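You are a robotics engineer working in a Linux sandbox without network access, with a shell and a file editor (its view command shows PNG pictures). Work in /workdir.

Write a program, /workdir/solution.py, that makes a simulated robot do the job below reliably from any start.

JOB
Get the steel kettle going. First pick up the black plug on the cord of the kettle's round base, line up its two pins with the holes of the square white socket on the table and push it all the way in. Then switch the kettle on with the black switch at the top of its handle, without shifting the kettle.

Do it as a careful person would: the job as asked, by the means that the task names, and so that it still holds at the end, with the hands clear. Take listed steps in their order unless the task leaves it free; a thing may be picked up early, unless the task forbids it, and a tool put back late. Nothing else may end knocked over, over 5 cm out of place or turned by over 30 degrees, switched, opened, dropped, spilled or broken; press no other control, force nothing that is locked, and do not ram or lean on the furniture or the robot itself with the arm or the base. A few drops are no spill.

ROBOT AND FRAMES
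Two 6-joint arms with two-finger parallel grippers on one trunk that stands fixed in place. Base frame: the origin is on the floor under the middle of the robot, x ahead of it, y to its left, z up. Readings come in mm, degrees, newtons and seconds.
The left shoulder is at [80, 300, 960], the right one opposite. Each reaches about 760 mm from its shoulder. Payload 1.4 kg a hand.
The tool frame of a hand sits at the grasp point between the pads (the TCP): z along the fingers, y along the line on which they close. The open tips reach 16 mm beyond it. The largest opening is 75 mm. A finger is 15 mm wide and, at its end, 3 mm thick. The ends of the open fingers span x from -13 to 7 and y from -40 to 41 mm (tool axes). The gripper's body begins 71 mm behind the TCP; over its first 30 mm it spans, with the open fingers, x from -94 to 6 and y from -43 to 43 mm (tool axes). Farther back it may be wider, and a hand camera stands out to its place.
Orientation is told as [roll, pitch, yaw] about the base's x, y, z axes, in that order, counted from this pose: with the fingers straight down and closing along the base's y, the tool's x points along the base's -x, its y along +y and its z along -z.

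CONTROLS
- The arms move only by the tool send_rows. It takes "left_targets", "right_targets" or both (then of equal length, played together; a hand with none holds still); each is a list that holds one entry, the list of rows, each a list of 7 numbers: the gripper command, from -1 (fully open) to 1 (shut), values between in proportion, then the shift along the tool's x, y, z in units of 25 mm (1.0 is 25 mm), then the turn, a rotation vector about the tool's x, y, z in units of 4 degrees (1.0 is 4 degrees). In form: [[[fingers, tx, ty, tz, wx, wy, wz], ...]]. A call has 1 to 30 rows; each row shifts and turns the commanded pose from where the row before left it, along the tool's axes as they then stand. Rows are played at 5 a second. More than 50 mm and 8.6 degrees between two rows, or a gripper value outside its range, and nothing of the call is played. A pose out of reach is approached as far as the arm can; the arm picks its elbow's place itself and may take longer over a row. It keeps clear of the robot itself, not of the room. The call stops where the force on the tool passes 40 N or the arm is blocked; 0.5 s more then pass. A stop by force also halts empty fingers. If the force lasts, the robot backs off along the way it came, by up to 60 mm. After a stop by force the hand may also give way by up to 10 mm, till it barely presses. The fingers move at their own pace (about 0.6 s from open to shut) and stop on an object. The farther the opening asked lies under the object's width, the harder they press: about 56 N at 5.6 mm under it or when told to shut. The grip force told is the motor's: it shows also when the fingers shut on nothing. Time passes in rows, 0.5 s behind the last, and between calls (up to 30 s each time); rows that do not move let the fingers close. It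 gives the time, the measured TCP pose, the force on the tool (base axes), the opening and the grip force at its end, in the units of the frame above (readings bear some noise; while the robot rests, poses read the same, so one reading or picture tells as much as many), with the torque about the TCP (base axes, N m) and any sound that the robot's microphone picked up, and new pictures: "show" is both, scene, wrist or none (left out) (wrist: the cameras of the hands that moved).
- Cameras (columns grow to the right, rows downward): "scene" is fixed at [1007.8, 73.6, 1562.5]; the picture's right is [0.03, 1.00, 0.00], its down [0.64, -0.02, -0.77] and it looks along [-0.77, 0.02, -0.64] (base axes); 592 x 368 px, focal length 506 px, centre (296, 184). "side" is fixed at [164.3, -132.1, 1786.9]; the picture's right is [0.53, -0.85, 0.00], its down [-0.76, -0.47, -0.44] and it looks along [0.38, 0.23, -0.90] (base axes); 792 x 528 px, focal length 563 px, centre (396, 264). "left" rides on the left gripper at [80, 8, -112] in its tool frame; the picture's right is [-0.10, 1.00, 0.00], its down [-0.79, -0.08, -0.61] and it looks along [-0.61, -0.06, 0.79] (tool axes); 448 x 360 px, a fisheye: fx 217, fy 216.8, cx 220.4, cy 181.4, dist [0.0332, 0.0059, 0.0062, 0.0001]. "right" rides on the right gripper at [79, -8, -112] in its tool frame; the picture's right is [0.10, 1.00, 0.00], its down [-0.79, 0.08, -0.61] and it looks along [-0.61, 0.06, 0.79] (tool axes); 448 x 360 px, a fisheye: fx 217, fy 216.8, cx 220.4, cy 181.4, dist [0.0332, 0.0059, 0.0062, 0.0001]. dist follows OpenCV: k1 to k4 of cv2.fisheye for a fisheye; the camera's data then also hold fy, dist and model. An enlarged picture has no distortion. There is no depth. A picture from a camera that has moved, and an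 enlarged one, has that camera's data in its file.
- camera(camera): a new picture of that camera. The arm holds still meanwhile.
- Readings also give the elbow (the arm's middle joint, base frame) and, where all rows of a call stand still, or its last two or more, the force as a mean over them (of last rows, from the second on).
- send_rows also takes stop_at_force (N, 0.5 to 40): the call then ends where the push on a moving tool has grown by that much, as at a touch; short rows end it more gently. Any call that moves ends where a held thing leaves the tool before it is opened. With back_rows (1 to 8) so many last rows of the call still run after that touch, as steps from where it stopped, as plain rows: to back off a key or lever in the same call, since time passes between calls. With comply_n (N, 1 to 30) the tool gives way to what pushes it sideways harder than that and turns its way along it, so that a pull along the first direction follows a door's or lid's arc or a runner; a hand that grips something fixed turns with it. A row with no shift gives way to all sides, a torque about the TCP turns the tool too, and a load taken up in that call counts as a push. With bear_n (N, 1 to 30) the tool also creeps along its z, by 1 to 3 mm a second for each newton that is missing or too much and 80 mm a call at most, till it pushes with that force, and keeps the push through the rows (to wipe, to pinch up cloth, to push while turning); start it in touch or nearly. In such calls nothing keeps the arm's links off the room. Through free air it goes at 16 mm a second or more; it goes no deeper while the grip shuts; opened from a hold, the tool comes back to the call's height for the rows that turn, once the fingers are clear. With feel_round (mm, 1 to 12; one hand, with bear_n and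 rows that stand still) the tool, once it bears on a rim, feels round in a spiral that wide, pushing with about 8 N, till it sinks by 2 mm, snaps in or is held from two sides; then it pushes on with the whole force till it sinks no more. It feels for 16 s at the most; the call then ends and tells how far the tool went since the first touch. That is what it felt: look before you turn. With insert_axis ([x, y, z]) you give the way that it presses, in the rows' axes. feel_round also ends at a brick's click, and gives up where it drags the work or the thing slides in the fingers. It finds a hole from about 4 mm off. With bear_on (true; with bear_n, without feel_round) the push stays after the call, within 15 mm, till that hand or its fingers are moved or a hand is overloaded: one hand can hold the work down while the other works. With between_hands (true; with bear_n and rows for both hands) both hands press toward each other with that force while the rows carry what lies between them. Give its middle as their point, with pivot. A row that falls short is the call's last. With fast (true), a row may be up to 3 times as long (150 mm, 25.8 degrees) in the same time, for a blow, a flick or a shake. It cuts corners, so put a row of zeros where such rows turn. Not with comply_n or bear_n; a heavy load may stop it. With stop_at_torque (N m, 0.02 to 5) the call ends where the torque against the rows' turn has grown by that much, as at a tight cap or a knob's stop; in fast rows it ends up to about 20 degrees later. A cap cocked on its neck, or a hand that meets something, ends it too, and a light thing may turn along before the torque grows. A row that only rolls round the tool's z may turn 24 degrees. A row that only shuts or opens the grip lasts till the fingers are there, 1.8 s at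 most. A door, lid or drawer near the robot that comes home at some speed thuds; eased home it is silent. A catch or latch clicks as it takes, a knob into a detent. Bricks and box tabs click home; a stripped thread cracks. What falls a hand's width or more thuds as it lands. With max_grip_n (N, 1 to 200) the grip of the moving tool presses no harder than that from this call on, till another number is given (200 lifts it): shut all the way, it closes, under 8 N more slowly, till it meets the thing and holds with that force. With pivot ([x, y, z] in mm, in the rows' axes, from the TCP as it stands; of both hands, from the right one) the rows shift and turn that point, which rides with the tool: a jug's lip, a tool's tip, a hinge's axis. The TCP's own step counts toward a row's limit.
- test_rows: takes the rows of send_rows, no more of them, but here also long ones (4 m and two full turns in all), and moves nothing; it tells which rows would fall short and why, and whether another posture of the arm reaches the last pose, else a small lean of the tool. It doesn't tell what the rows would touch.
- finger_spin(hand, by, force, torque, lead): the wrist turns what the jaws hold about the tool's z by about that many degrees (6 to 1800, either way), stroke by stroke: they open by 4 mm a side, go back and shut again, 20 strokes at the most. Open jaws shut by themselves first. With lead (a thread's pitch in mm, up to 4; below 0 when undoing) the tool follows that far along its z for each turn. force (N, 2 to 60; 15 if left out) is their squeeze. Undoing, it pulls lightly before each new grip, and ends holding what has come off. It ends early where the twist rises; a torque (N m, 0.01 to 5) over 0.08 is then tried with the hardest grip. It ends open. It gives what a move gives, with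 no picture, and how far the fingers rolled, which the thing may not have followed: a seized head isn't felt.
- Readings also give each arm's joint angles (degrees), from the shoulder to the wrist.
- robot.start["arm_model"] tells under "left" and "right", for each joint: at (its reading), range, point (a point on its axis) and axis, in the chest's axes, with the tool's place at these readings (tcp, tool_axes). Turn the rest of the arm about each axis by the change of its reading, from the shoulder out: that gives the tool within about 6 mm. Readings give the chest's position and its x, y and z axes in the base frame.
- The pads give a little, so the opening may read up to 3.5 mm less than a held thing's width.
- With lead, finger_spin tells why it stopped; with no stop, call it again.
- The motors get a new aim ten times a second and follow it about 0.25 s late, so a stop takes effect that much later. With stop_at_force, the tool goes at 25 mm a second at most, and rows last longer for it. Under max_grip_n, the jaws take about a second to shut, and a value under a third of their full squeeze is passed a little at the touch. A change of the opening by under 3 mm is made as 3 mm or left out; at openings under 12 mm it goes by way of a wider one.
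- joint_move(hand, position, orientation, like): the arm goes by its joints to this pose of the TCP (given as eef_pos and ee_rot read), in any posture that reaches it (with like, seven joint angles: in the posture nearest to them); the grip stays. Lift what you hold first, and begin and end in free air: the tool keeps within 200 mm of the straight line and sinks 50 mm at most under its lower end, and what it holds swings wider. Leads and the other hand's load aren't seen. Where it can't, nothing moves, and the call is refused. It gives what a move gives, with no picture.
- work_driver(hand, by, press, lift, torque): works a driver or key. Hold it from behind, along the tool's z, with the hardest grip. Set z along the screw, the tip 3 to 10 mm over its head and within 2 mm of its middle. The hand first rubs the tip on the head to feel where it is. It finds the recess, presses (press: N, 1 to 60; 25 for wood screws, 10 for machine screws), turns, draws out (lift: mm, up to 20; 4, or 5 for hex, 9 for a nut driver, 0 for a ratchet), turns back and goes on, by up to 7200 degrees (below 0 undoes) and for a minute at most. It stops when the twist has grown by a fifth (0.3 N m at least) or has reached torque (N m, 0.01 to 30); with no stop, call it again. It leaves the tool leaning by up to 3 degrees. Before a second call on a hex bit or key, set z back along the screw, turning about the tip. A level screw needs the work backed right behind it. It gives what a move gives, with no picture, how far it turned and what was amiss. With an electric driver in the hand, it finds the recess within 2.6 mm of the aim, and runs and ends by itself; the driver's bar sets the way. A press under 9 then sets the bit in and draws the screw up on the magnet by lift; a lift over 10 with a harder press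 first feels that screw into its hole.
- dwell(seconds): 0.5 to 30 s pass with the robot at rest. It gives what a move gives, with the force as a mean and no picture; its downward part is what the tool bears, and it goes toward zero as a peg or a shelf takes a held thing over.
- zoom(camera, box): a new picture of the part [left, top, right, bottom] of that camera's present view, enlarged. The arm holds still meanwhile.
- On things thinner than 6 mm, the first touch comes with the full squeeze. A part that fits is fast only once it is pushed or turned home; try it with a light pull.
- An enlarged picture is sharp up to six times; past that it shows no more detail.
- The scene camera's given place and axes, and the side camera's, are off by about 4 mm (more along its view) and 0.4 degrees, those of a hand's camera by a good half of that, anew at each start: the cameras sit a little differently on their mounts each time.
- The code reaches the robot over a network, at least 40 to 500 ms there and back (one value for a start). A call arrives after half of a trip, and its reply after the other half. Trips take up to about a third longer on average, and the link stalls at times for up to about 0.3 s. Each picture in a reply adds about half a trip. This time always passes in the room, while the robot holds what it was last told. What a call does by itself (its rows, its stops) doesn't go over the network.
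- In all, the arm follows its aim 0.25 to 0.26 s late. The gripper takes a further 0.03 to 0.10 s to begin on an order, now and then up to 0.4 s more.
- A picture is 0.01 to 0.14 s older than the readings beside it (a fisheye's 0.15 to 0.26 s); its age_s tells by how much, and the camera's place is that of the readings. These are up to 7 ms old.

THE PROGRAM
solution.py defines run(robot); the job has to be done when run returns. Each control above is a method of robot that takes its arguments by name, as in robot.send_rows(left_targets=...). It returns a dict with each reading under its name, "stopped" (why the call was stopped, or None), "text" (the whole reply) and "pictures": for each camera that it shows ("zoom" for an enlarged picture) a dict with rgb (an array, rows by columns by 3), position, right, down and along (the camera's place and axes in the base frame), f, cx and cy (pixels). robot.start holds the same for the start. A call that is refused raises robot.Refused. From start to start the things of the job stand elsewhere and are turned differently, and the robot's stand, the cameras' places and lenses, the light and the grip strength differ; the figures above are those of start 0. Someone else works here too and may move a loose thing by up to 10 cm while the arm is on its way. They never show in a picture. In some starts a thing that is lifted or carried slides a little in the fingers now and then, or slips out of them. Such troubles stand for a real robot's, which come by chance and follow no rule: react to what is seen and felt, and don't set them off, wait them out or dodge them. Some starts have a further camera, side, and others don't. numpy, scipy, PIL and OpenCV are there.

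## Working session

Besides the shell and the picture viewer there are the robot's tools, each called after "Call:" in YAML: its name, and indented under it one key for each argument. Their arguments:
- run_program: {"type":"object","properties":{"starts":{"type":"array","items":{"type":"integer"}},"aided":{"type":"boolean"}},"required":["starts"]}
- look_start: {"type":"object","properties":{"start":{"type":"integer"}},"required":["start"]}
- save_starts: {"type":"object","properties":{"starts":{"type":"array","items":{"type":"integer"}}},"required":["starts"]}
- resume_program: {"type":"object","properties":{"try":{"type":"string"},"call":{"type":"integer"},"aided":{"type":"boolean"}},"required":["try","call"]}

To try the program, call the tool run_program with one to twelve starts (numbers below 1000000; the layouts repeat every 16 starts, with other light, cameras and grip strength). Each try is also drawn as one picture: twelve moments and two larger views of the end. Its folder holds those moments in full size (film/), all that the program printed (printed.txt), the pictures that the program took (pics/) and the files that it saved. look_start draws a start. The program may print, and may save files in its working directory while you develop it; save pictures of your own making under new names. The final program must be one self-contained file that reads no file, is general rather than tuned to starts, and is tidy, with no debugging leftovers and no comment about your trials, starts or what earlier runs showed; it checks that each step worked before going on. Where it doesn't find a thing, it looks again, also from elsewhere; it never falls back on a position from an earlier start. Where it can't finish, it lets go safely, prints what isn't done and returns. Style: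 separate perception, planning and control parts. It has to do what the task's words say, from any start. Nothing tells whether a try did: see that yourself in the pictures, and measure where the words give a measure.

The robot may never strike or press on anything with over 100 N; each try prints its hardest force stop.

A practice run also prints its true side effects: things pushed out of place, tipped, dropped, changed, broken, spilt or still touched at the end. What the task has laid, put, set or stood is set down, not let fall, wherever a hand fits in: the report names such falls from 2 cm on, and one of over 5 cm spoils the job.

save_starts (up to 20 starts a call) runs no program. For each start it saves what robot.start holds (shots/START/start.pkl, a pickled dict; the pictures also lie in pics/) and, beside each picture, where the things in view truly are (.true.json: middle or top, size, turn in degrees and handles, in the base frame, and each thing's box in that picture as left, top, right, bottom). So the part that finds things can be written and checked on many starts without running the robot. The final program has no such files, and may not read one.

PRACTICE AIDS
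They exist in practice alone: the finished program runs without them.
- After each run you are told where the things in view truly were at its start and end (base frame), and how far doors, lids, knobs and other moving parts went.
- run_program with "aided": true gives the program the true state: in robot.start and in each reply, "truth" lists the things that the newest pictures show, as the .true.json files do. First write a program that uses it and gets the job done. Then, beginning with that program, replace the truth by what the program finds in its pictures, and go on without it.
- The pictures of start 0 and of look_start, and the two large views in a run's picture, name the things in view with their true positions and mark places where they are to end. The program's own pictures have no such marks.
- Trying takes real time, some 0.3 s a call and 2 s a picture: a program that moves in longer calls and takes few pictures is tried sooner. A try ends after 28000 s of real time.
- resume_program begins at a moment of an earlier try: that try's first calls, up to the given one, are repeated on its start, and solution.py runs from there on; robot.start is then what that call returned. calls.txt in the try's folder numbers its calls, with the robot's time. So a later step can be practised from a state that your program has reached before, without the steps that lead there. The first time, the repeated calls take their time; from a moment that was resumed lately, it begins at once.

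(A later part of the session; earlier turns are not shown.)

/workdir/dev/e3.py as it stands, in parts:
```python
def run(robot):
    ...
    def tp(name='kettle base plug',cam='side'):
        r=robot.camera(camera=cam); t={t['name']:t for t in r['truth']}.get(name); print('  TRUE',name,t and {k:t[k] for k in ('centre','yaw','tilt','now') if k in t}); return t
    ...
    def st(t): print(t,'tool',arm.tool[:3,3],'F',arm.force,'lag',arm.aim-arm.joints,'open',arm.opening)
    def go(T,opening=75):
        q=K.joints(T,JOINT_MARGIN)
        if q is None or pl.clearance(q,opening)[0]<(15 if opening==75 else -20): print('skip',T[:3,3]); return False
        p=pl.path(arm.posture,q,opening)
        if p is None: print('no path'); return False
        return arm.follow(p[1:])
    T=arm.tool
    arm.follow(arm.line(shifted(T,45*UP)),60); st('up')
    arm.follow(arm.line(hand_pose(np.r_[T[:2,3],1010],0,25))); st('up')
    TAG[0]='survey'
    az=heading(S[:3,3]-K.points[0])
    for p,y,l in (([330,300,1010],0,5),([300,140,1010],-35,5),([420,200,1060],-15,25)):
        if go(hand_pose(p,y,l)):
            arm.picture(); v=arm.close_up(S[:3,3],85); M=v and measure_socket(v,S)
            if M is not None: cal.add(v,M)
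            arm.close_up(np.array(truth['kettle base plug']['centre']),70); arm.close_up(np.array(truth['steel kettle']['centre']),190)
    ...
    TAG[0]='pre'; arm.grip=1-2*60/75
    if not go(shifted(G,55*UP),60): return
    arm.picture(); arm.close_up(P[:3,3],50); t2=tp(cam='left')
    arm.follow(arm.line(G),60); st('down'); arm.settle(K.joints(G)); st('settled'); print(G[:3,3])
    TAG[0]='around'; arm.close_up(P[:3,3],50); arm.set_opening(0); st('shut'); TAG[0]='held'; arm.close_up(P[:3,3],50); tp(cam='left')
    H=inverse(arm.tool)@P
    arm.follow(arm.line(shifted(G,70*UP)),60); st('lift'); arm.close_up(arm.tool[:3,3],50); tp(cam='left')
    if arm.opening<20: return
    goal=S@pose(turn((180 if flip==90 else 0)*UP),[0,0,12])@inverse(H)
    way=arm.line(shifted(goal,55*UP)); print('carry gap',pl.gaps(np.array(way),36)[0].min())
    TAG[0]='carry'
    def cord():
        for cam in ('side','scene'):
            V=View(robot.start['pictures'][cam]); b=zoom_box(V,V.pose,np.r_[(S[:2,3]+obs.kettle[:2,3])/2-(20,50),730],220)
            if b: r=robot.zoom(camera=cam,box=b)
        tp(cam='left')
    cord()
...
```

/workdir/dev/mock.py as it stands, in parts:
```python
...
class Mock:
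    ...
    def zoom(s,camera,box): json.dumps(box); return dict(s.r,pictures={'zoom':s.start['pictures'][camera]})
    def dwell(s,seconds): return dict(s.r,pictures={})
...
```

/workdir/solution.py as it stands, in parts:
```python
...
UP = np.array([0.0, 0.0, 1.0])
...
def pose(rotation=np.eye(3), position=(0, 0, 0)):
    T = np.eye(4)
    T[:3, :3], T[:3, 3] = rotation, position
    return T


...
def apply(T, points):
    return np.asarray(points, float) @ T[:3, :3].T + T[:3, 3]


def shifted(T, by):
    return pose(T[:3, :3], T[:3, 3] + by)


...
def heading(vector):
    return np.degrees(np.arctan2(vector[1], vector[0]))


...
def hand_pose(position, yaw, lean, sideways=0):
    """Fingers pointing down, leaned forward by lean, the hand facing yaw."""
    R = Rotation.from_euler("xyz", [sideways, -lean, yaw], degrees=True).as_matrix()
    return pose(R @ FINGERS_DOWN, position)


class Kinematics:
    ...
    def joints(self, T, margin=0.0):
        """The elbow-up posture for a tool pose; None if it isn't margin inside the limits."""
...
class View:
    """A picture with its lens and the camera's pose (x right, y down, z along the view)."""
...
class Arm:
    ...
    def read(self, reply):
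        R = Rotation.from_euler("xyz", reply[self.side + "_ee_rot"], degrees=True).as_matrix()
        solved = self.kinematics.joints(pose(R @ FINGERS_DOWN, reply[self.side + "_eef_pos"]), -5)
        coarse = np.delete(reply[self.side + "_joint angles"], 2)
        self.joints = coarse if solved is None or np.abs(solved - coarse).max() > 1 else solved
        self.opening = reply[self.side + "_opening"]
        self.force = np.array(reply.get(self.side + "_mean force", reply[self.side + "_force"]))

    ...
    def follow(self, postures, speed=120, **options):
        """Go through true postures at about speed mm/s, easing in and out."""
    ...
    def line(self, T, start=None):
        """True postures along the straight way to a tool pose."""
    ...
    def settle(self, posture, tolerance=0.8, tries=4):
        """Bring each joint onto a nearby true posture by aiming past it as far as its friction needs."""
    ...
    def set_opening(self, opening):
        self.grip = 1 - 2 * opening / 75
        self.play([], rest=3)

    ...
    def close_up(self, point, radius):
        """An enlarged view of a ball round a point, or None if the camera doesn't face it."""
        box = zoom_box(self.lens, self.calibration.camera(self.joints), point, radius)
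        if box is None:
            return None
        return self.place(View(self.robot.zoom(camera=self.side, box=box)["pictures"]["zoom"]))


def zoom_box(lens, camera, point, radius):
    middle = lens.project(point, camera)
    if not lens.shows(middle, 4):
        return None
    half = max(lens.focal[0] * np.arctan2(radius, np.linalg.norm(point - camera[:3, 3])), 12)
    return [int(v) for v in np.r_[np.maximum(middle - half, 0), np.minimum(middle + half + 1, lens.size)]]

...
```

View /workdir/out/a.png

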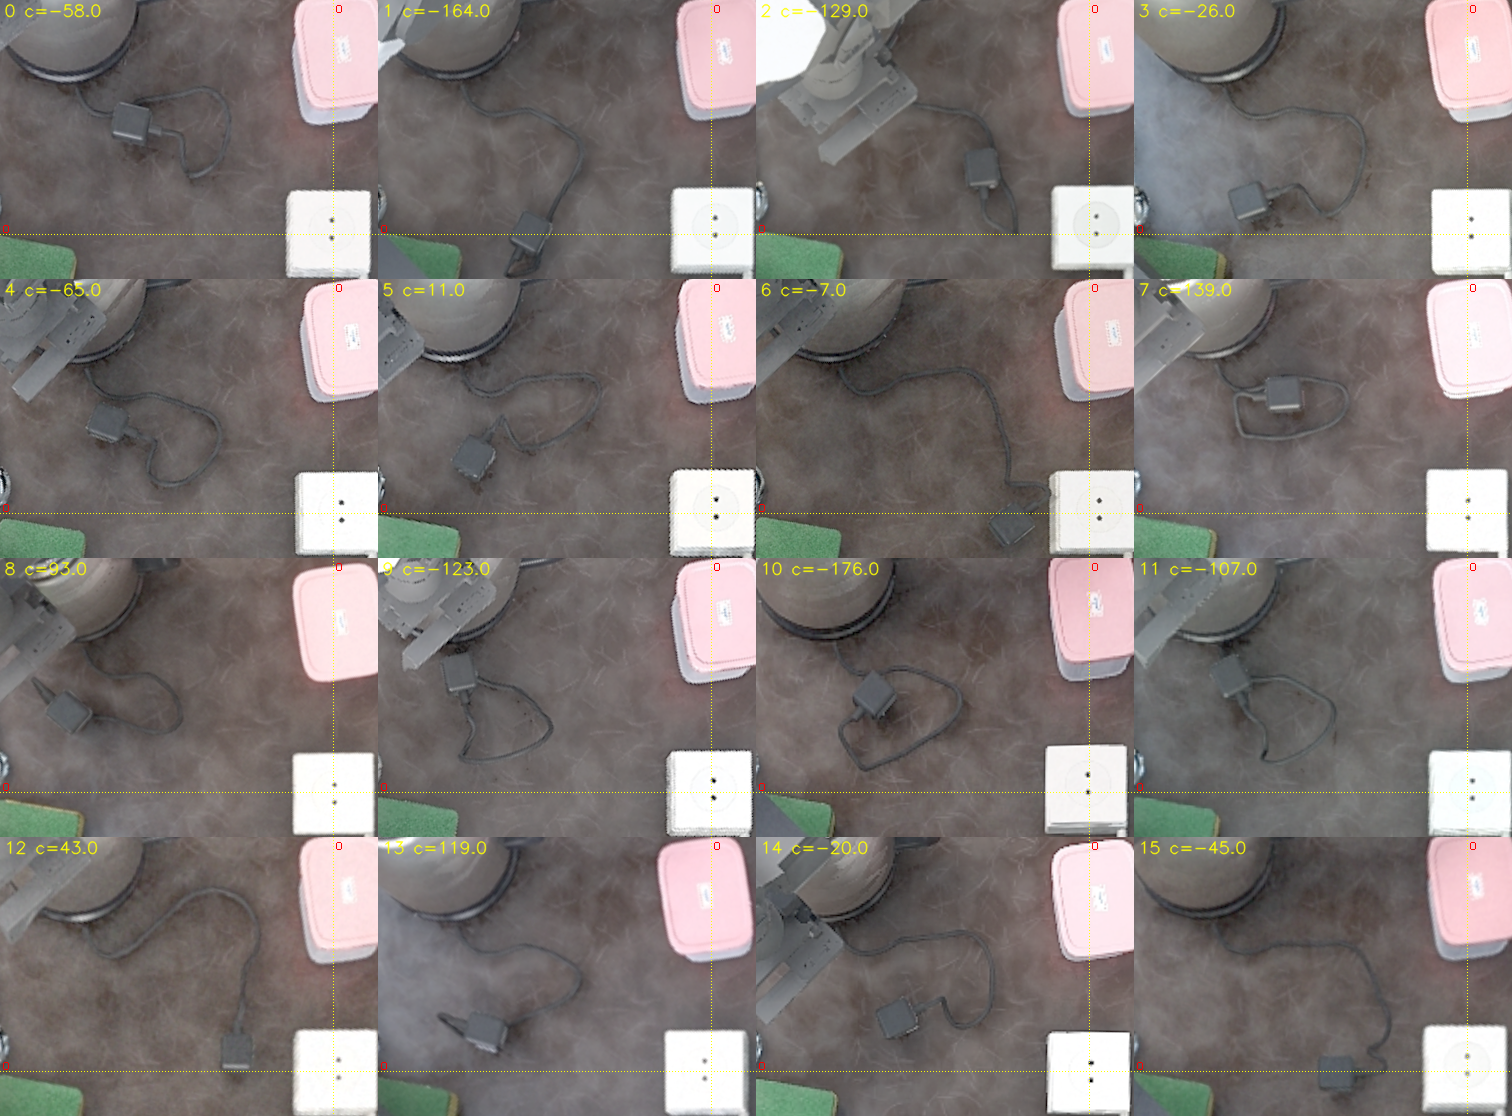

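```bash
cd /workdir/dev; python3 - <<'E'
s=open('e3.py').read()
s=s.replace("arm.line(shifted(T,45*UP)),60); st('up')","arm.line(shifted(T,22*UP)),40); st('up'); arm.follow(arm.line(hand_pose(T[:3,3]+70*UP,0,12)),60); st('up')")
s=s.replace("    goal=S@pose(","""    if flip==-90:
        TAG[0]='turn'; y0=heading(-G[:3,0]); D=apply(S,[30,150,0]); D[2]=G[2,3]
        def look():
            V=View(robot.start['pictures']['scene']); robot.zoom(camera='scene',box=zoom_box(V,V.pose,D+(30,30,0),150)); tp(cam='left')
        for t in (.25,.5,.75,1):
            arm.follow(arm.line(hand_pose(G[:3,3]*(1-t)+t*D+30*UP,y0*(1-t)+t*80,lean)),60); st('turn'); look()
        F=hand_pose(D,80,lean); arm.follow(arm.line(F),30); arm.settle(K.joints(F),tries=2); st('down'); look()
        arm.set_opening(42); look(); arm.set_opening(65); look(); arm.close_up(D,60)
        arm.follow(arm.line(shifted(F,80*UP)),60); look(); arm.close_up(D,60); robot.dwell(seconds=10); look(); return
    goal=S@pose(""")
open('e3.py','w').write(s)
E
cat src/[1-6]*.py e3.py rec.py > ../solution.py
cat > lg.sh <<'E'
#!/bin/bash
for d in /workdir/runs/$1*; do echo "== $d"; sed -n "/${2:-grasp}/,\$p" $d/log.txt | sed "s/TRUE kettle base plug//; s/  */ /g" | cut -c1-${3:-330}; done
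E
chmod +x lg.sh
```

```text
(no output)
```

Call:
run_program:
  starts: [5,7,13]
  aided: true

```text
start 5: the program ran to its end; ended at 90 s after 83 calls; force stops 0; side effects: none; picture: runs/009_start5/film.png
truly, at the start (base frame, mm): kettle base plug middle [391.0, 183.0, 741.0], turned 101.0 degrees; socket middle [537.0, -42.0, 746.0], turned -135.0 degrees; kettle switch middle [578.0, 270.0, 922.0], turned to -0.0 degrees (shut 0.0, open 12.0); teaspoon middle [324.0, 284.0, 727.0], turned -129.0 degrees; sponge middle [272.0, 159.0, 736.0]; kettle lid middle [511.0, 338.0, 923.0], turned to -0.0 degrees (shut 0.0, open 85.0); steel kettle middle [524.0, 324.0, 831.0], turned -45.0 degrees; kettle base middle [509.0, 339.0, 733.0], turned -135.0 degrees; kettle base cord middle [483.0, 181.0, 734.0]; small purple bottle cap middle [569.0, 506.0, 786.0], turned -135.0 degrees; small purple bottle middle [569.0, 506.0, 755.0], turned -135.0 degrees; small blue stapler arm middle [704.0, 273.0, 741.0], turned to -0.0 degrees (shut 0.0, open 13.0); small blue stapler middle [704.0, 272.0, 730.0], turned -100.0 degrees; sugar box lid middle [668.0, 81.0, 786.0], turned -127.0 degrees; sugar box middle [668.0, 81.0, 754.0], turned -127.0 degrees
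truly, at the end (base frame, mm): kettle base plug middle [454.0, 84.0, 741.0], turned 164.0 degrees; socket middle [537.0, -42.0, 746.0], turned -135.0 degrees; kettle switch middle [578.0, 270.0, 922.0], turned to -0.0 degrees (shut 0.0, open 12.0); kettle base cord middle [513.0, 176.0, 734.0]; sponge middle [272.0, 159.0, 736.0]; sugar box lid middle [668.0, 81.0, 786.0], turned -127.0 degrees; sugar box middle [668.0, 81.0, 754.0], turned -127.0 degrees; teaspoon middle [324.0, 284.0, 727.0], turned -129.0 degrees; steel kettle middle [524.0, 324.0, 831.0], turned -45.0 degrees; kettle base middle [509.0, 339.0, 733.0], turned -135.0 degrees; kettle lid middle [511.0, 338.0, 923.0], turned to -0.0 degrees (shut 0.0, open 85.0); small blue stapler arm middle [704.0, 273.0, 741.0], turned to -0.0 degrees (shut 0.0, open 13.0); small blue stapler middle [704.0, 272.0, 730.0], turned -100.0 degrees; black mesh pen cup middle [781.0, 194.0, 769.0], turned -135.0 degrees; small purple bottle cap middle [569.0, 506.0, 786.0], turned -135.0 degrees; small purple bottle middle [569.0, 506.0, 755.0], turned -135.0 degrees
truly, parts that move: kettle switch turns from 0 (shut) to 12 (open) degrees: -0 at the start, -0 to -0 on the way, -0 at the end; kettle lid turns from 0 (shut) to 85 (open) degrees: -0 at the start, -0 to -0 on the way, -0 at the end; small blue stapler arm turns from 0 (shut) to 13 (open) degrees: -0 at the start, -0 to -0 on the way, -0 at the end

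start 7: the program ran to its end; ended at 137 s after 103 calls; force stops 0; side effects: kettle base plug is still touched; picture: runs/009_start7/film.png
truly, at the start (base frame, mm): kettle base plug middle [415.0, 187.0, 741.0], turned -131.0 degrees; socket middle [467.0, -42.0, 746.0], turned -135.0 degrees; kettle switch middle [508.0, 270.0, 922.0], turned to -0.0 degrees (shut 0.0, open 12.0); kettle lid middle [440.0, 338.0, 923.0], turned to -0.0 degrees (shut 0.0, open 85.0); steel kettle middle [454.0, 324.0, 831.0], turned -45.0 degrees; teaspoon middle [253.0, 284.0, 727.0], turned -129.0 degrees; kettle base middle [438.0, 339.0, 733.0], turned -135.0 degrees; kettle base cord middle [405.0, 190.0, 729.0]; sponge middle [202.0, 159.0, 736.0]; small purple bottle cap middle [499.0, 506.0, 786.0], turned -135.0 degrees; small purple bottle middle [499.0, 506.0, 755.0], turned -135.0 degrees; small blue stapler arm middle [633.0, 273.0, 741.0], turned to -0.0 degrees (shut 0.0, open 13.0); small blue stapler middle [633.0, 272.0, 730.0], turned -100.0 degrees; sugar box lid middle [598.0, 81.0, 786.0], turned -127.0 degrees; sugar box middle [598.0, 81.0, 754.0], turned -127.0 degrees; black mesh pen cup middle [711.0, 194.0, 769.0], turned -135.0 degrees
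truly, at the end (base frame, mm): kettle base plug middle [463.0, -39.0, 779.0], turned -136.0 degrees; socket middle [467.0, -42.0, 746.0], turned -135.0 degrees; kettle switch middle [508.0, 270.0, 922.0], turned to -0.0 degrees (shut 0.0, open 12.0); kettle base cord middle [420.0, 108.0, 740.0]; sugar box lid middle [598.0, 81.0, 786.0], turned -127.0 degrees; sugar box middle [598.0, 81.0, 754.0], turned -127.0 degrees; sponge middle [202.0, 159.0, 736.0]; black mesh pen cup middle [711.0, 194.0, 769.0], turned -135.0 degrees; small blue stapler arm middle [633.0, 273.0, 741.0], turned to -0.0 degrees (shut 0.0, open 13.0); small blue stapler middle [633.0, 272.0, 730.0], turned -100.0 degrees; steel kettle middle [454.0, 324.0, 831.0], turned -45.0 degrees; kettle base middle [438.0, 339.0, 733.0], turned -135.0 degrees; teaspoon middle [253.0, 284.0, 727.0], turned -129.0 degrees; kettle lid middle [441.0, 338.0, 923.0], turned to -0.0 degrees (shut 0.0, open 85.0)
truly, parts that move: kettle switch turns from 0 (shut) to 12 (open) degrees: -0 at the start, -0 to -0 on the way, -0 at the end; kettle lid turns from 0 (shut) to 85 (open) degrees: -0 at the start, -0 to -0 on the way, -0 at the end; small blue stapler arm turns from 0 (shut) to 13 (open) degrees: -0 at the start, -0 to -0 on the way, -0 at the end

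start 13: the program ran to its end; ended at 66 s after 53 calls; force stops 0; side effects: kettle base plug was not pressed home; picture: runs/009_start13/film.png
truly, at the start (base frame, mm): kettle base plug middle [293.0, 193.0, 741.0], turned -151.0 degrees; socket middle [431.0, -7.0, 746.0], turned -135.0 degrees; kettle switch middle [472.0, 305.0, 922.0], turned to -0.0 degrees (shut 0.0, open 12.0); kettle lid middle [405.0, 374.0, 923.0], turned to -0.0 degrees (shut 0.0, open 85.0); steel kettle middle [418.0, 359.0, 831.0], turned -45.0 degrees; small blue stapler arm middle [598.0, 308.0, 741.0], turned to -0.0 degrees (shut 0.0, open 13.0); small blue stapler middle [598.0, 308.0, 730.0], turned -100.0 degrees; kettle base middle [403.0, 375.0, 733.0], turned -135.0 degrees; sugar box lid middle [562.0, 117.0, 786.0], turned -127.0 degrees; kettle base cord middle [342.0, 216.0, 730.0]; black mesh pen cup middle [675.0, 230.0, 769.0], turned -135.0 degrees; sugar box middle [562.0, 117.0, 754.0], turned -127.0 degrees; small pink-lidded box lid middle [700.0, 403.0, 761.0], turned -163.0 degrees; small pink-lidded box middle [700.0, 403.0, 741.0], turned -163.0 degrees; teaspoon middle [218.0, 320.0, 727.0], turned -129.0 degrees; patterned mug middle [620.0, 585.0, 763.0], turned -20.0 degrees
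truly, at the end (base frame, mm): kettle base plug middle [295.0, 193.0, 741.0], turned -151.0 degrees; socket middle [431.0, -7.0, 746.0], turned -135.0 degrees; kettle switch middle [472.0, 305.0, 922.0], turned to -0.0 degrees (shut 0.0, open 12.0); kettle base cord middle [344.0, 216.0, 730.0]; sponge middle [166.0, 194.0, 736.0]; teaspoon middle [218.0, 320.0, 727.0], turned -129.0 degrees; steel kettle middle [418.0, 359.0, 831.0], turned -45.0 degrees; kettle base middle [403.0, 375.0, 733.0], turned -135.0 degrees; kettle lid middle [405.0, 374.0, 923.0], turned to -0.0 degrees (shut 0.0, open 85.0); sugar box lid middle [562.0, 117.0, 786.0], turned -127.0 degrees; sugar box middle [562.0, 117.0, 754.0], turned -127.0 degrees; small blue stapler arm middle [598.0, 308.0, 741.0], turned to -0.0 degrees (shut 0.0, open 13.0); small blue stapler middle [598.0, 308.0, 730.0], turned -100.0 degrees; black mesh pen cup middle [675.0, 230.0, 769.0], turned -135.0 degrees; small purple bottle cap middle [463.0, 541.0, 786.0], turned -135.0 degrees; small purple bottle middle [463.0, 541.0, 755.0], turned -135.0 degrees
truly, parts that move: kettle switch turns from 0 (shut) to 12 (open) degrees: -0 at the start, -0 to -0 on the way, -0 at the end; kettle lid turns from 0 (shut) to 85 (open) degrees: -0 at the start, -0 to -0 on the way, -0 at the end; small blue stapler arm turns from 0 (shut) to 13 (open) degrees: -0 at the start, -0 to -0 on the way, -0 at the end
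```

```bash
cd /workdir/dev; ./lg.sh 009; head -3 ../runs/009_start13/log.txt
```

```text
== /workdir/runs/009_start13
[37] grasp 90 30
[41] {'centre': [293.0, 193.0, 741.0], 'yaw': -151.0, 'tilt': 4}
[42] down tool [274.96 186.7 758.47] F [0.6 0.1 2.7] lag [-0.14 0.43 0.29 -0.27 -0.07 -0.21] open 60.0
[46] settled tool [271.89 187.61 755.86] F [-1.4 1. 1.6] lag [-0.26 0.46 -0.31 0.23 -0.3 -0.4 ] open 60.0
[46] [272.74 188.08 756.3 ]
[48] shut tool [271.89 187.4 755.85] F [-0.06 -0.48 1.02] lag [-0.23 0.44 -0.35 0.33 -0.18 -0.31] open 35.3
[50] {'centre': [293.0, 194.0, 741.0], 'yaw': -151.0, 'tilt': 4}
[51] NOTE stopped in row 9 (left hand): the held thing left the tool; the commanded pose is now the measured one ['stopped in row 9 (left hand): the held thing left the tool; the commanded pose is now the measured one']
[51] lift tool [269.97 188.47 822.26] F [ 0.5 0.4 -1.5] lag [0. 0. 0. 0. 0. 0.] open 0.0
[53] {'centre': [295.0, 193.0, 741.0], 'yaw': -151.0, 'tilt': 4}
[53] cpu 1.426351188
== /workdir/runs/009_start5
[38] grasp -90 30
[42] {'centre': [391.0, 183.0, 741.0], 'yaw': 101.0, 'tilt': 2}
[43] down tool [403.88 190.46 756.11] F [ 0.1 -0.4 2.9] lag [-0.04 0.38 0.49 -0.41 0.36 0.17] open 59.9
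[45] settled tool [400.76 193.06 752.15] F [ 0.9 -0.4 -2.5] lag [-0. -0.74 -0.22 0.09 0.34 0.22] open 59.9
[45] [401.11 192.86 752.62]
[47] shut tool [400.55 193.56 752.07] F [ 0.14 -0.19 -0.65] lag [ 0.01 -0.73 -0.25 0.04 0.22 0.14] open 35.6
[49] {'centre': [392.0, 181.0, 742.0], 'yaw': 102.0, 'tilt': 3}
[50] lift tool [394.5 196.25 812.95] F [ 2.4 -2.2 -3.5] lag [ 0.15 -1.23 -0.5 -0.18 0.04 0.02] open 35.6
[52] {'centre': [385.0, 183.0, 803.0], 'yaw': 102.0, 'tilt': 2}
[53] turn tool [412.47 170.56 780.74] F [-2.8 1.1 0.4] lag [ 0.41 0.33 -0.87 0.21 1.06 0.48] open 35.6
[55] {'centre': [404.0, 159.0, 770.0], 'yaw': 119.0, 'tilt': 2}
[56] turn tool [428.75 146.71 781.16] F [-5.9 4.2 1.4] lag [ 0.34 0.44 -1.01 0.43 0.84 0.61] open 35.5
[58] {'centre': [420.0, 134.0, 770.0], 'yaw': 136.0, 'tilt': 2}
[59] turn tool [445.73 121.33 781.17] F [-3.1 3.8 0.3] lag [ 0.24 0.41 -0.99 0.67 0.78 0.38] open 35.5
[61] {'centre': [436.0, 109.0, 770.0], 'yaw': 153.0, 'tilt': 2}
[62] turn tool [464.31 98.38 782.12] F [-5.2 4. -0.4] lag [ 0.29 0.33 -0.71 0.63 0.09 0.45] open 35.5
[64] {'centre': [456.0, 85.0, 770.0], 'yaw': 170.0, 'tilt': 3}
[67] down tool [464.51 96.82 753.38] F [-5.3 3.3 2.2] lag [ 0.25 1.04 -0.08 -0.03 -0.07 0.32] open 35.5
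[69] {'centre': [456.0, 84.0, 742.0], 'yaw': 170.0, 'tilt': 3}
[72] {'centre': [454.0, 84.0, 741.0], 'yaw': 164.0, 'tilt': 3}
[75] {'centre': [454.0, 84.0, 741.0], 'yaw': 164.0, 'tilt': 3}
[79] {'centre': [454.0, 84.0, 741.0], 'yaw': 164.0, 'tilt': 3}
[83] {'centre': [454.0, 84.0, 741.0], 'yaw': 164.0, 'tilt': 3}
[83] cpu 1.7319023599999999
== /workdir/runs/009_start7
[39] grasp 90 25
[43] {'centre': [415.0, 187.0, 741.0], 'yaw': -131.0, 'tilt': 1}
[44] down tool [412.74 185.4 758. ] F [-0.4 0.3 2.5] lag [-0.28 0.74 -0.22 -0.03 -0.36 -0.39] open 60.1
[45] settled tool [411.74 186.08 754.54] F [-3.8 0.3 1.8] lag [-0.19 0.62 -0.36 -0.2 -0.16 -0.18] open 60.1
[45] [412.29 186.55 754.42]
[47] shut tool [411.84 185.88 754.63] F [-1.76 0.37 1.23] lag [-0.24 0.68 -0.47 -0.01 -0.24 -0.25] open 35.3
[49] {'centre': [413.0, 186.0, 742.0], 'yaw': -132.0, 'tilt': 1}
[50] lift tool [406.94 186.85 818.14] F [-0.6 1.2 -4.2] lag [-0.15 -0.72 -0.39 -0.21 0.1 0.03] open 35.3
[52] {'centre': [408.0, 187.0, 805.0], 'yaw': -132.0, 'tilt': 2}
[52] carry gap 34.80232419940468
[55] {'centre': [408.0, 187.0, 805.0], 'yaw': -132.0, 'tilt': 2}
[56] carry tool [417.33 133.16 820.58] F [-2.8 2.6 -0.1] lag [ 0.39 0.6 -0.86 -0.15 0.24 0.21] open 35.3
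[56] want [420.8 129.3 820.67]
[59] {'centre': [419.0, 135.0, 807.0], 'yaw': -132.0, 'tilt': 2}
[60] carry tool [426.08 91.76 821.36] F [-6.2 5. -0.1] lag [ 0.25 0.59 -1.02 -0.52 -0.15 0.32] open 35.3
[60] want [431.17 86.12 822.59]
[63] {'centre': [428.0, 94.0, 807.0], 'yaw': -133.0, 'tilt': 3}
[64] carry tool [436.64 49.16 824.02] F [-5.2 4.1 -1.9] lag [ 0.2 0.75 -1.13 -0.58 -0.27 0.2 ] open 35.3
[64] want [441.53 42.94 824.5 ]
[67] {'centre': [438.0, 52.0, 809.0], 'yaw': -134.0, 'tilt': 3}
[68] carry tool [448.62 8.74 824.71] F [-5.4 6.5 -0.7] lag [ 0.43 0.56 -1.07 -0.78 -0.39 0.6 ] open 35.3
[68] want [451.9 -0.24 826.41]
[71] {'centre': [451.0, 12.0, 809.0], 'yaw': -135.0, 'tilt': 3}
[72] carry tool [458.32 -33.26 824.9 ] F [-5.9 6.6 -1.3] lag [ 0.41 0.61 -1.54 -0.7 -0.4 0.49] open 35.3
[72] want [462.26 -43.42 828.31]
[75] {'centre': [461.0, -30.0, 809.0], 'yaw': -135.0, 'tilt': 3}
[75] over tool [458.32 -33.26 824.9 ] F [-5.9 6.6 -1.3] lag [ 0.41 0.61 -1.54 -0.7 -0.4 0.49] open 35.3
[79] {'centre': [461.0, -30.0, 809.0], 'yaw': -135.0, 'tilt': 3}
[80] {'centre': [461.0, -30.0, 809.0], 'yaw': -135.0, 'tilt': 3}
[81] lower tool [459.8 -35.12 798.77] F [ 2. -0.1 -0.2] lag [ 0.28 0.43 -0.58 -1.25 -0.69 0.28] open 35.3
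[84] {'centre': [462.0, -31.0, 782.0], 'yaw': -135.0, 'tilt': 3}
[86] near tool [459.94 -42.31 795.53] F [-4.1 5.1 -0.6] lag [ 0.1 0.74 -1.17 -1.7 -1.25 0.38] open 35.3
[89] {'centre': [462.0, -38.0, 779.0], 'yaw': -135.0, 'tilt': 2}
[90] push 2 tool [459.84 -41.71 794.73] F [-0.6 0.83 3.13] lag [0.04 1.23 0.51 0.13 0.02 0.05] open 35.3
[90] [-0.05, 0.0, -0.08]
[92] push 5 tool [459.14 -41.8 793.84] F [0.31 0.37 6.59] lag [-0.05 2.27 1.05 1.26 -0.11 -0.03] open 35.3
[92] [0.02, 0.11, -0.08]
[94] push 8 tool [458.44 -41.79 793.04] F [-0.12 1.33 8.19] lag [-0.1 3.51 1.2 2.78 -0.11 0.05] open 35.3
[94] [-0.01, -0.03, -0.04]
[96] push 12 tool [458.43 -40.9 792.04] F [-0.56 0.95 12.14] lag [ 0. 4.83 2.12 4.14 -0.05 0.09] open 35.3
[96] [-0.02, 0.09, 0.01]
[98] push 5 tool [458.94 -41.9 793.64] F [0.34 0.75 6.43] lag [-0.08 2.36 0.8 1.54 -0.13 -0.04] open 35.3
[98] [-0.08, 0.03, -0.04]
[100] {'centre': [462.0, -39.0, 779.0], 'yaw': -135.0, 'tilt': 2}
[101] NOTE None ['the left tool went since the first touch: [1.5, -0.3, -0.1]']
[101] feel tool [462.75 -39.77 792.59] F [-1.95 2.07 10.01] lag [ 0.66 0.44 4.55 -1.85 0.97 0.57] open 35.3
[103] {'centre': [463.0, -39.0, 779.0], 'yaw': -136.0, 'tilt': 3}
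[103] cpu 2.0659469990000003
[1] up tool [497.17 300.02 906.24] F [-8.1 -0.5 -1.5] lag [ 0.04  0.28  0.16  0.06 -0.1   0.04] open 74.9
[2] up tool [495.16 298.72 945.93] F [ 4.5  0.9 -0.2] lag [-0.17 -0.72 -0.12 -0.07 -0.21 -0.07] open 74.9
[3] up tool [ 497.56  299.02 1005.82] F [ 9.9 -0.1  3.7] lag [-0.05 -1.21  0.98 -0.68  0.02  0.04] open 74.9
```

```bash
cd /workdir; ls; ls dev dev/src runs; cat dev/src/10_geometry.py dev/src/20_view.py
```

```text
dev
out
pics
runs
shots
solution.py
start0
dev:
base0.py
cal0.pkl
common.py
e1.py
e2.py
e3.py
kin0.py
kin1.py
lg.sh
lib.py
mock.py
rec.py
sockfit0.py
src
survey.py
v1.py
v2.py

dev/src:
10_geometry.py
20_view.py
22_socket.py
24_calib.py
26_kettle.py
40_plan.py
60_control.py

runs:
002_start0
004_start20
004_start30
004_start4
005_start30
006_start5
006_start7
007_start5
007_start7
008_start13
008_start5
009_start13
009_start5
009_start7
"""Plug the kettle's cord into the table socket, then press the kettle's switch.

Lengths are in mm, angles in degrees, poses are 4x4 matrices in the base frame.
The file has five parts: geometry, perception, planning, control and the job itself.
"""
import itertools

import cv2
import numpy as np
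from scipy import ndimage
from scipy.optimize import least_squares
from scipy.spatial.transform import Rotation

# ======================================================================================
# Geometry
# ======================================================================================

UP = np.array([0.0, 0.0, 1.0])
FINGERS_DOWN = np.diag([-1.0, 1.0, -1.0])


def pose(rotation=np.eye(3), position=(0, 0, 0)):
    T = np.eye(4)
    T[:3, :3], T[:3, 3] = rotation, position
    return T


def inverse(T):
    return pose(T[:3, :3].T, -T[:3, :3].T @ T[:3, 3])


def apply(T, points):
    return np.asarray(points, float) @ T[:3, :3].T + T[:3, 3]


def shifted(T, by):
    return pose(T[:3, :3], T[:3, 3] + by)


def turn(vector):
    return Rotation.from_rotvec(vector, degrees=True).as_matrix()


def turn_vector(rotation):
    return Rotation.from_matrix(rotation).as_rotvec(degrees=True)


def motion(six):
    """The pose of a shift (first three numbers) and a rotation vector (last three)."""
    return pose(turn(six[3:6]), six[:3])


def motion_vector(T):
    return np.r_[T[:3, 3], turn_vector(T[:3, :3])]


def unit(vectors):
    return vectors / (np.linalg.norm(vectors, axis=-1, keepdims=True) + 1e-12)


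def heading(vector):
    return np.degrees(np.arctan2(vector[1], vector[0]))


def direction(angle):
    a = np.radians(angle)
    return np.stack([np.cos(a), np.sin(a), np.zeros_like(a)], -1)


def wrap(angle):
    return (angle + 180) % 360 - 180


def angle_between(a, b):
    return np.degrees(np.arccos(np.clip(unit(a) @ unit(b), -1, 1)))


def hand_pose(position, yaw, lean, sideways=0):
    """Fingers pointing down, leaned forward by lean, the hand facing yaw."""
    R = Rotation.from_euler("xyz", [sideways, -lean, yaw], degrees=True).as_matrix()
    return pose(R @ FINGERS_DOWN, position)


class Kinematics:
    """Forward and inverse kinematics of one arm, built from the robot's arm model."""

    HOME = np.array([0.0, 0, 90, 90, 90, 0])  # upper arm upright, fingers straight down

    def __init__(self, start, side):
        model = start["arm_model"][side]
        real = [i for i, axis in enumerate(model["axis"]) if any(axis)]
        T = pose(np.array(start["chest axes"]).T, start["chest position"])
        points, axes = [], []
        for i, home in zip(real, self.HOME):
            point, axis = np.array(model["point"][i]), np.array(model["axis"][i])
            points.append(apply(T, point))
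            axes.append(np.round(T[:3, :3] @ axis))
            R = turn(axis * (home - model["at"][i]))
            T = T @ pose(R, point - R @ point)
        self.points, self.axes = np.array(points), np.array(axes)
        self.limits = np.array(model["range"])[real]
        self.home_tool = pose(FINGERS_DOWN, apply(T, model["tcp"]))
        self.home_wrist = np.r_[self.points[5, :2], self.points[4, 2]]

    def links(self, q):
        """How each of the six links has moved from HOME; q may be a stack of postures."""
        q = np.radians(q - self.HOME)
        T, moved = np.eye(4), []
        for i, (point, axis) in enumerate(zip(self.points, self.axes)):
            K = np.cross(np.eye(3), axis)
            a = q[..., i, None, None]
            R = np.eye(3) + np.sin(a) * K + (1 - np.cos(a)) * K @ K
            step = np.zeros(q.shape[:-1] + (4, 4))
            step[..., :3, :3], step[..., :3, 3], step[..., 3, 3] = R, point - R @ point, 1
            T = T @ step
            moved.append(T)
        return moved

    def tool(self, q):
        return self.links(q)[-1] @ self.home_tool

    def jacobian(self, q, point):
        """Shift (mm) of a point on the tool, and the tool's turn, per radian of each joint."""
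        columns = []
        for T, origin, axis in zip(self.links(q), self.points, self.axes):
            axis = T[:3, :3] @ axis
            columns.append(np.r_[np.cross(axis, point - apply(T, origin)), axis])
        return np.array(columns).T

    def joints(self, T, margin=0.0):
        """The elbow-up posture for a tool pose; None if it isn't margin inside the limits."""
        base, shoulder, elbow, hinge = self.points[:4]
        wrist = apply(T @ inverse(self.home_tool), self.home_wrist) - base
        swing = heading(wrist)
        unswing = turn(-swing * UP)
        rest = Rotation.from_matrix(unswing @ T[:3, :3] @ FINGERS_DOWN)
        pitch, tilt, roll = rest.as_euler("YXZ", degrees=True)
        reach = unswing @ wrist + base - shoulder - turn([0, pitch, 0]) @ (self.home_wrist - hinge)
        upper, fore = elbow - shoulder, hinge - elbow
        a, b, c = (np.hypot(v[0], v[2]) for v in (upper, fore, reach))
        if not abs(a - b) < c < a + b:
            return None
        lift = np.degrees(np.arctan2(reach[0], reach[2]) - np.arccos((a * a + c * c - b * b) / (2 * a * c)))
        bend = np.degrees(np.arccos((c * c - a * a - b * b) / (2 * a * b)) - np.arctan2(fore[0], fore[2]))
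        q = self.HOME + np.array([swing, lift, bend, pitch - lift - bend, tilt, roll]) * self.axes.sum(1)
        return q if self.room(q) >= margin else None

    def room(self, q):
        """Degrees left to the nearest joint limit or to a straight elbow."""
        fore = self.points[3] - self.points[2]
        straight = self.HOME[2] - np.degrees(np.arctan2(fore[0], fore[2]))
        return min(np.min(q - self.limits[:, 0]), np.min(self.limits[:, 1] - q), (q[2] - straight) / 2)


# ======================================================================================
# Perception
# ======================================================================================

class View:
    """A picture with its lens and the camera's pose (x right, y down, z along the view)."""

    def __init__(self, picture):
        self.rgb = picture["rgb"]
        self.size = np.array(self.rgb.shape[1::-1])
        self.focal = np.array([picture["f"], picture.get("fy", picture["f"])])
        self.centre = np.array([picture["cx"], picture["cy"]])
        self.fisheye = picture["dist"] if picture.get("model") == "fisheye" else None
        axes = np.c_[picture["right"], picture["down"], picture["along"]]
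        self.pose = pose(Rotation.from_matrix(axes).as_matrix(), picture["position"])
        self.joints = None  # the arm's joint readings, for a hand camera

    @property
    def position(self):
        return self.pose[:3, 3]

    def project(self, points, camera=None):
        local = apply(inverse(self.pose if camera is None else camera), points)
        across, depth = local[..., :2], local[..., 2:]
        if self.fisheye is None:
            return self.centre + self.focal * across / np.maximum(depth, 1e-3)
        angle = np.arctan2(np.linalg.norm(across, axis=-1, keepdims=True), depth)
        radius = angle * np.polyval([*self.fisheye[::-1], 1], angle ** 2)
        return self.centre + self.focal * unit(across) * radius

    def rays(self, pixels):
        flat = (np.asarray(pixels, float) - self.centre) / self.focal
        radius = np.linalg.norm(flat, axis=-1, keepdims=True)
        if self.fisheye is None:
            angle = np.arctan(radius)
        else:
            angles = np.linspace(0, 1.7, 400)
            angle = np.interp(radius, angles * np.polyval([*self.fisheye[::-1], 1], angles ** 2), angles)
        return np.concatenate([unit(flat) * np.sin(angle), np.cos(angle)], -1) @ self.pose[:3, :3].T

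    def on_level(self, pixels, height):
        """Where the rays of these pixels meet a level plane."""
        rays = self.rays(pixels)
        return self.position + rays * (height - self.position[2]) / np.minimum(rays[..., 2:], -1e-3)

    def shows(self, pixels, border=1):
        inside = ((pixels > border) & (pixels < self.size - border)).all(-1)
        if self.fisheye is not None:
            inside &= np.linalg.norm((pixels - self.centre) / self.focal, axis=-1) < 1.1
        return inside

    def scale(self, point):
        """Pixels per mm at a point."""
        return self.focal[0] / np.linalg.norm(point - self.position)

    def grey(self, blur):
        return cv2.GaussianBlur(self.rgb.astype(np.float32).mean(2), (0, 0), blur)


def sample(image, pixels):
    """Bilinear values of an image, with one or more channels, at pixel positions."""
    at = [pixels[..., 1] - 0.5, pixels[..., 0] - 0.5]
    if image.ndim == 2:
        return ndimage.map_coordinates(image, at, order=1, mode="nearest")
    return np.stack([sample(image[..., c], pixels) for c in range(image.shape[2])], -1)


def rounded_box(half, radius, middle=(0, 0, 0), steps=5):
    """Points on the corners of a box with rounded edges; their hull is the box."""
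    a, b = (g.ravel() for g in np.meshgrid(*[np.linspace(0, np.pi / 2, steps)] * 2))
    octant = np.c_[np.cos(a) * np.cos(b), np.sin(a) * np.cos(b), np.sin(b)]
    corner = np.array(half) - radius + radius * np.unique(octant.round(6), axis=0)
    return np.concatenate([corner * s for s in itertools.product((-1, 1), repeat=3)]) + middle


def circle(radius, count, height=0.0):
    return radius * direction(np.arange(count) * 360 / count) + height * UP


def hull(pixels):
    return cv2.convexHull(pixels.astype(np.float32), returnPoints=False).ravel()


def outside_hull(polygon, pixels):
    """Roughly how far pixels lie outside a convex polygon; below zero inside."""
    edges = unit(np.roll(polygon, -1, 0) - polygon)
    normals = np.c_[edges[:, 1], -edges[:, 0]]
    return (pixels @ normals.T - (polygon * normals).sum(1)).max(-1)


def outline(view, T, parts, spacing):
    """The silhouette of convex parts at pose T: model points, outward picture normals, part numbers."""
    pixels = [view.project(apply(T, part)) for part in parts]
    corners = [hull(p) for p in pixels]
    points, normals, owners = [], [], []
    for k, (part, uv, i) in enumerate(zip(parts, pixels, corners)):
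        j = np.roll(i, -1)
        edges = uv[j] - uv[i]
        run = np.r_[0, np.cumsum(np.linalg.norm(edges, axis=1))]
        at = np.arange(0, run[-1], max(spacing, run[-1] / 400))
        e = np.searchsorted(run, at, "right") - 1
        t = ((at - run[e]) / (run[e + 1] - run[e]))[:, None]
        free = np.ones(len(at), bool)
        for other in range(len(parts)):
            if other != k:
                free &= outside_hull(pixels[other][corners[other]], uv[i[e]] + t * edges[e]) > 1
        points.append((part[i[e]] * (1 - t) + part[j[e]] * t)[free])
        normals.append(unit(np.c_[edges[e, 1], -edges[e, 0]])[free])
        owners.append(np.full(free.sum(), k))
    return np.concatenate(points), np.concatenate(normals), np.concatenate(owners)


def profiles(image, pixels, normals, reach):
    """Image values along the normals, in half pixels: the offsets and one row for each pixel."""
    offsets = np.arange(-round(2 * reach), round(2 * reach) + 1) / 2
    return offsets, sample(image, pixels[:, None] + offsets[None, :, None] * normals[:, None])


def peaks(offsets, response):
    """The offset and height of each row's highest point, to a fraction of a step."""
    k = np.clip(response.argmax(1), 1, len(offsets) - 2)
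    before, top, after = (response[np.arange(len(k)), k + d] for d in (-1, 0, 1))
    fraction = np.clip((after - before) / (2 * (2 * top - before - after) + 1e-9), -1, 1)
    return offsets[k] + fraction * (offsets[1] - offsets[0]), top


def adjust(T, residuals, tolerance, prior=None, rounds=3):
    """Robust least squares for a pose. residuals and prior map a pose to misfits."""
    nudges = [motion(0.01 * e) for e in np.eye(6)]

    def linearised(function):
        r = function(T)
        return r, np.array([function(T @ nudge) - r for nudge in nudges]).T / 0.01

    for _ in range(rounds):
        r, J = linearised(residuals)
        weight = 1 / (tolerance ** 2 + r ** 2)
        H, g = J.T @ (J * weight[:, None]) + 1e-4 * np.eye(6), J.T @ (weight * r)
        if prior is not None:
            r, J = linearised(prior)
            H, g = H + J.T @ J, g + J.T @ r
        T = T @ motion(-np.linalg.solve(H, g))
    return T
```

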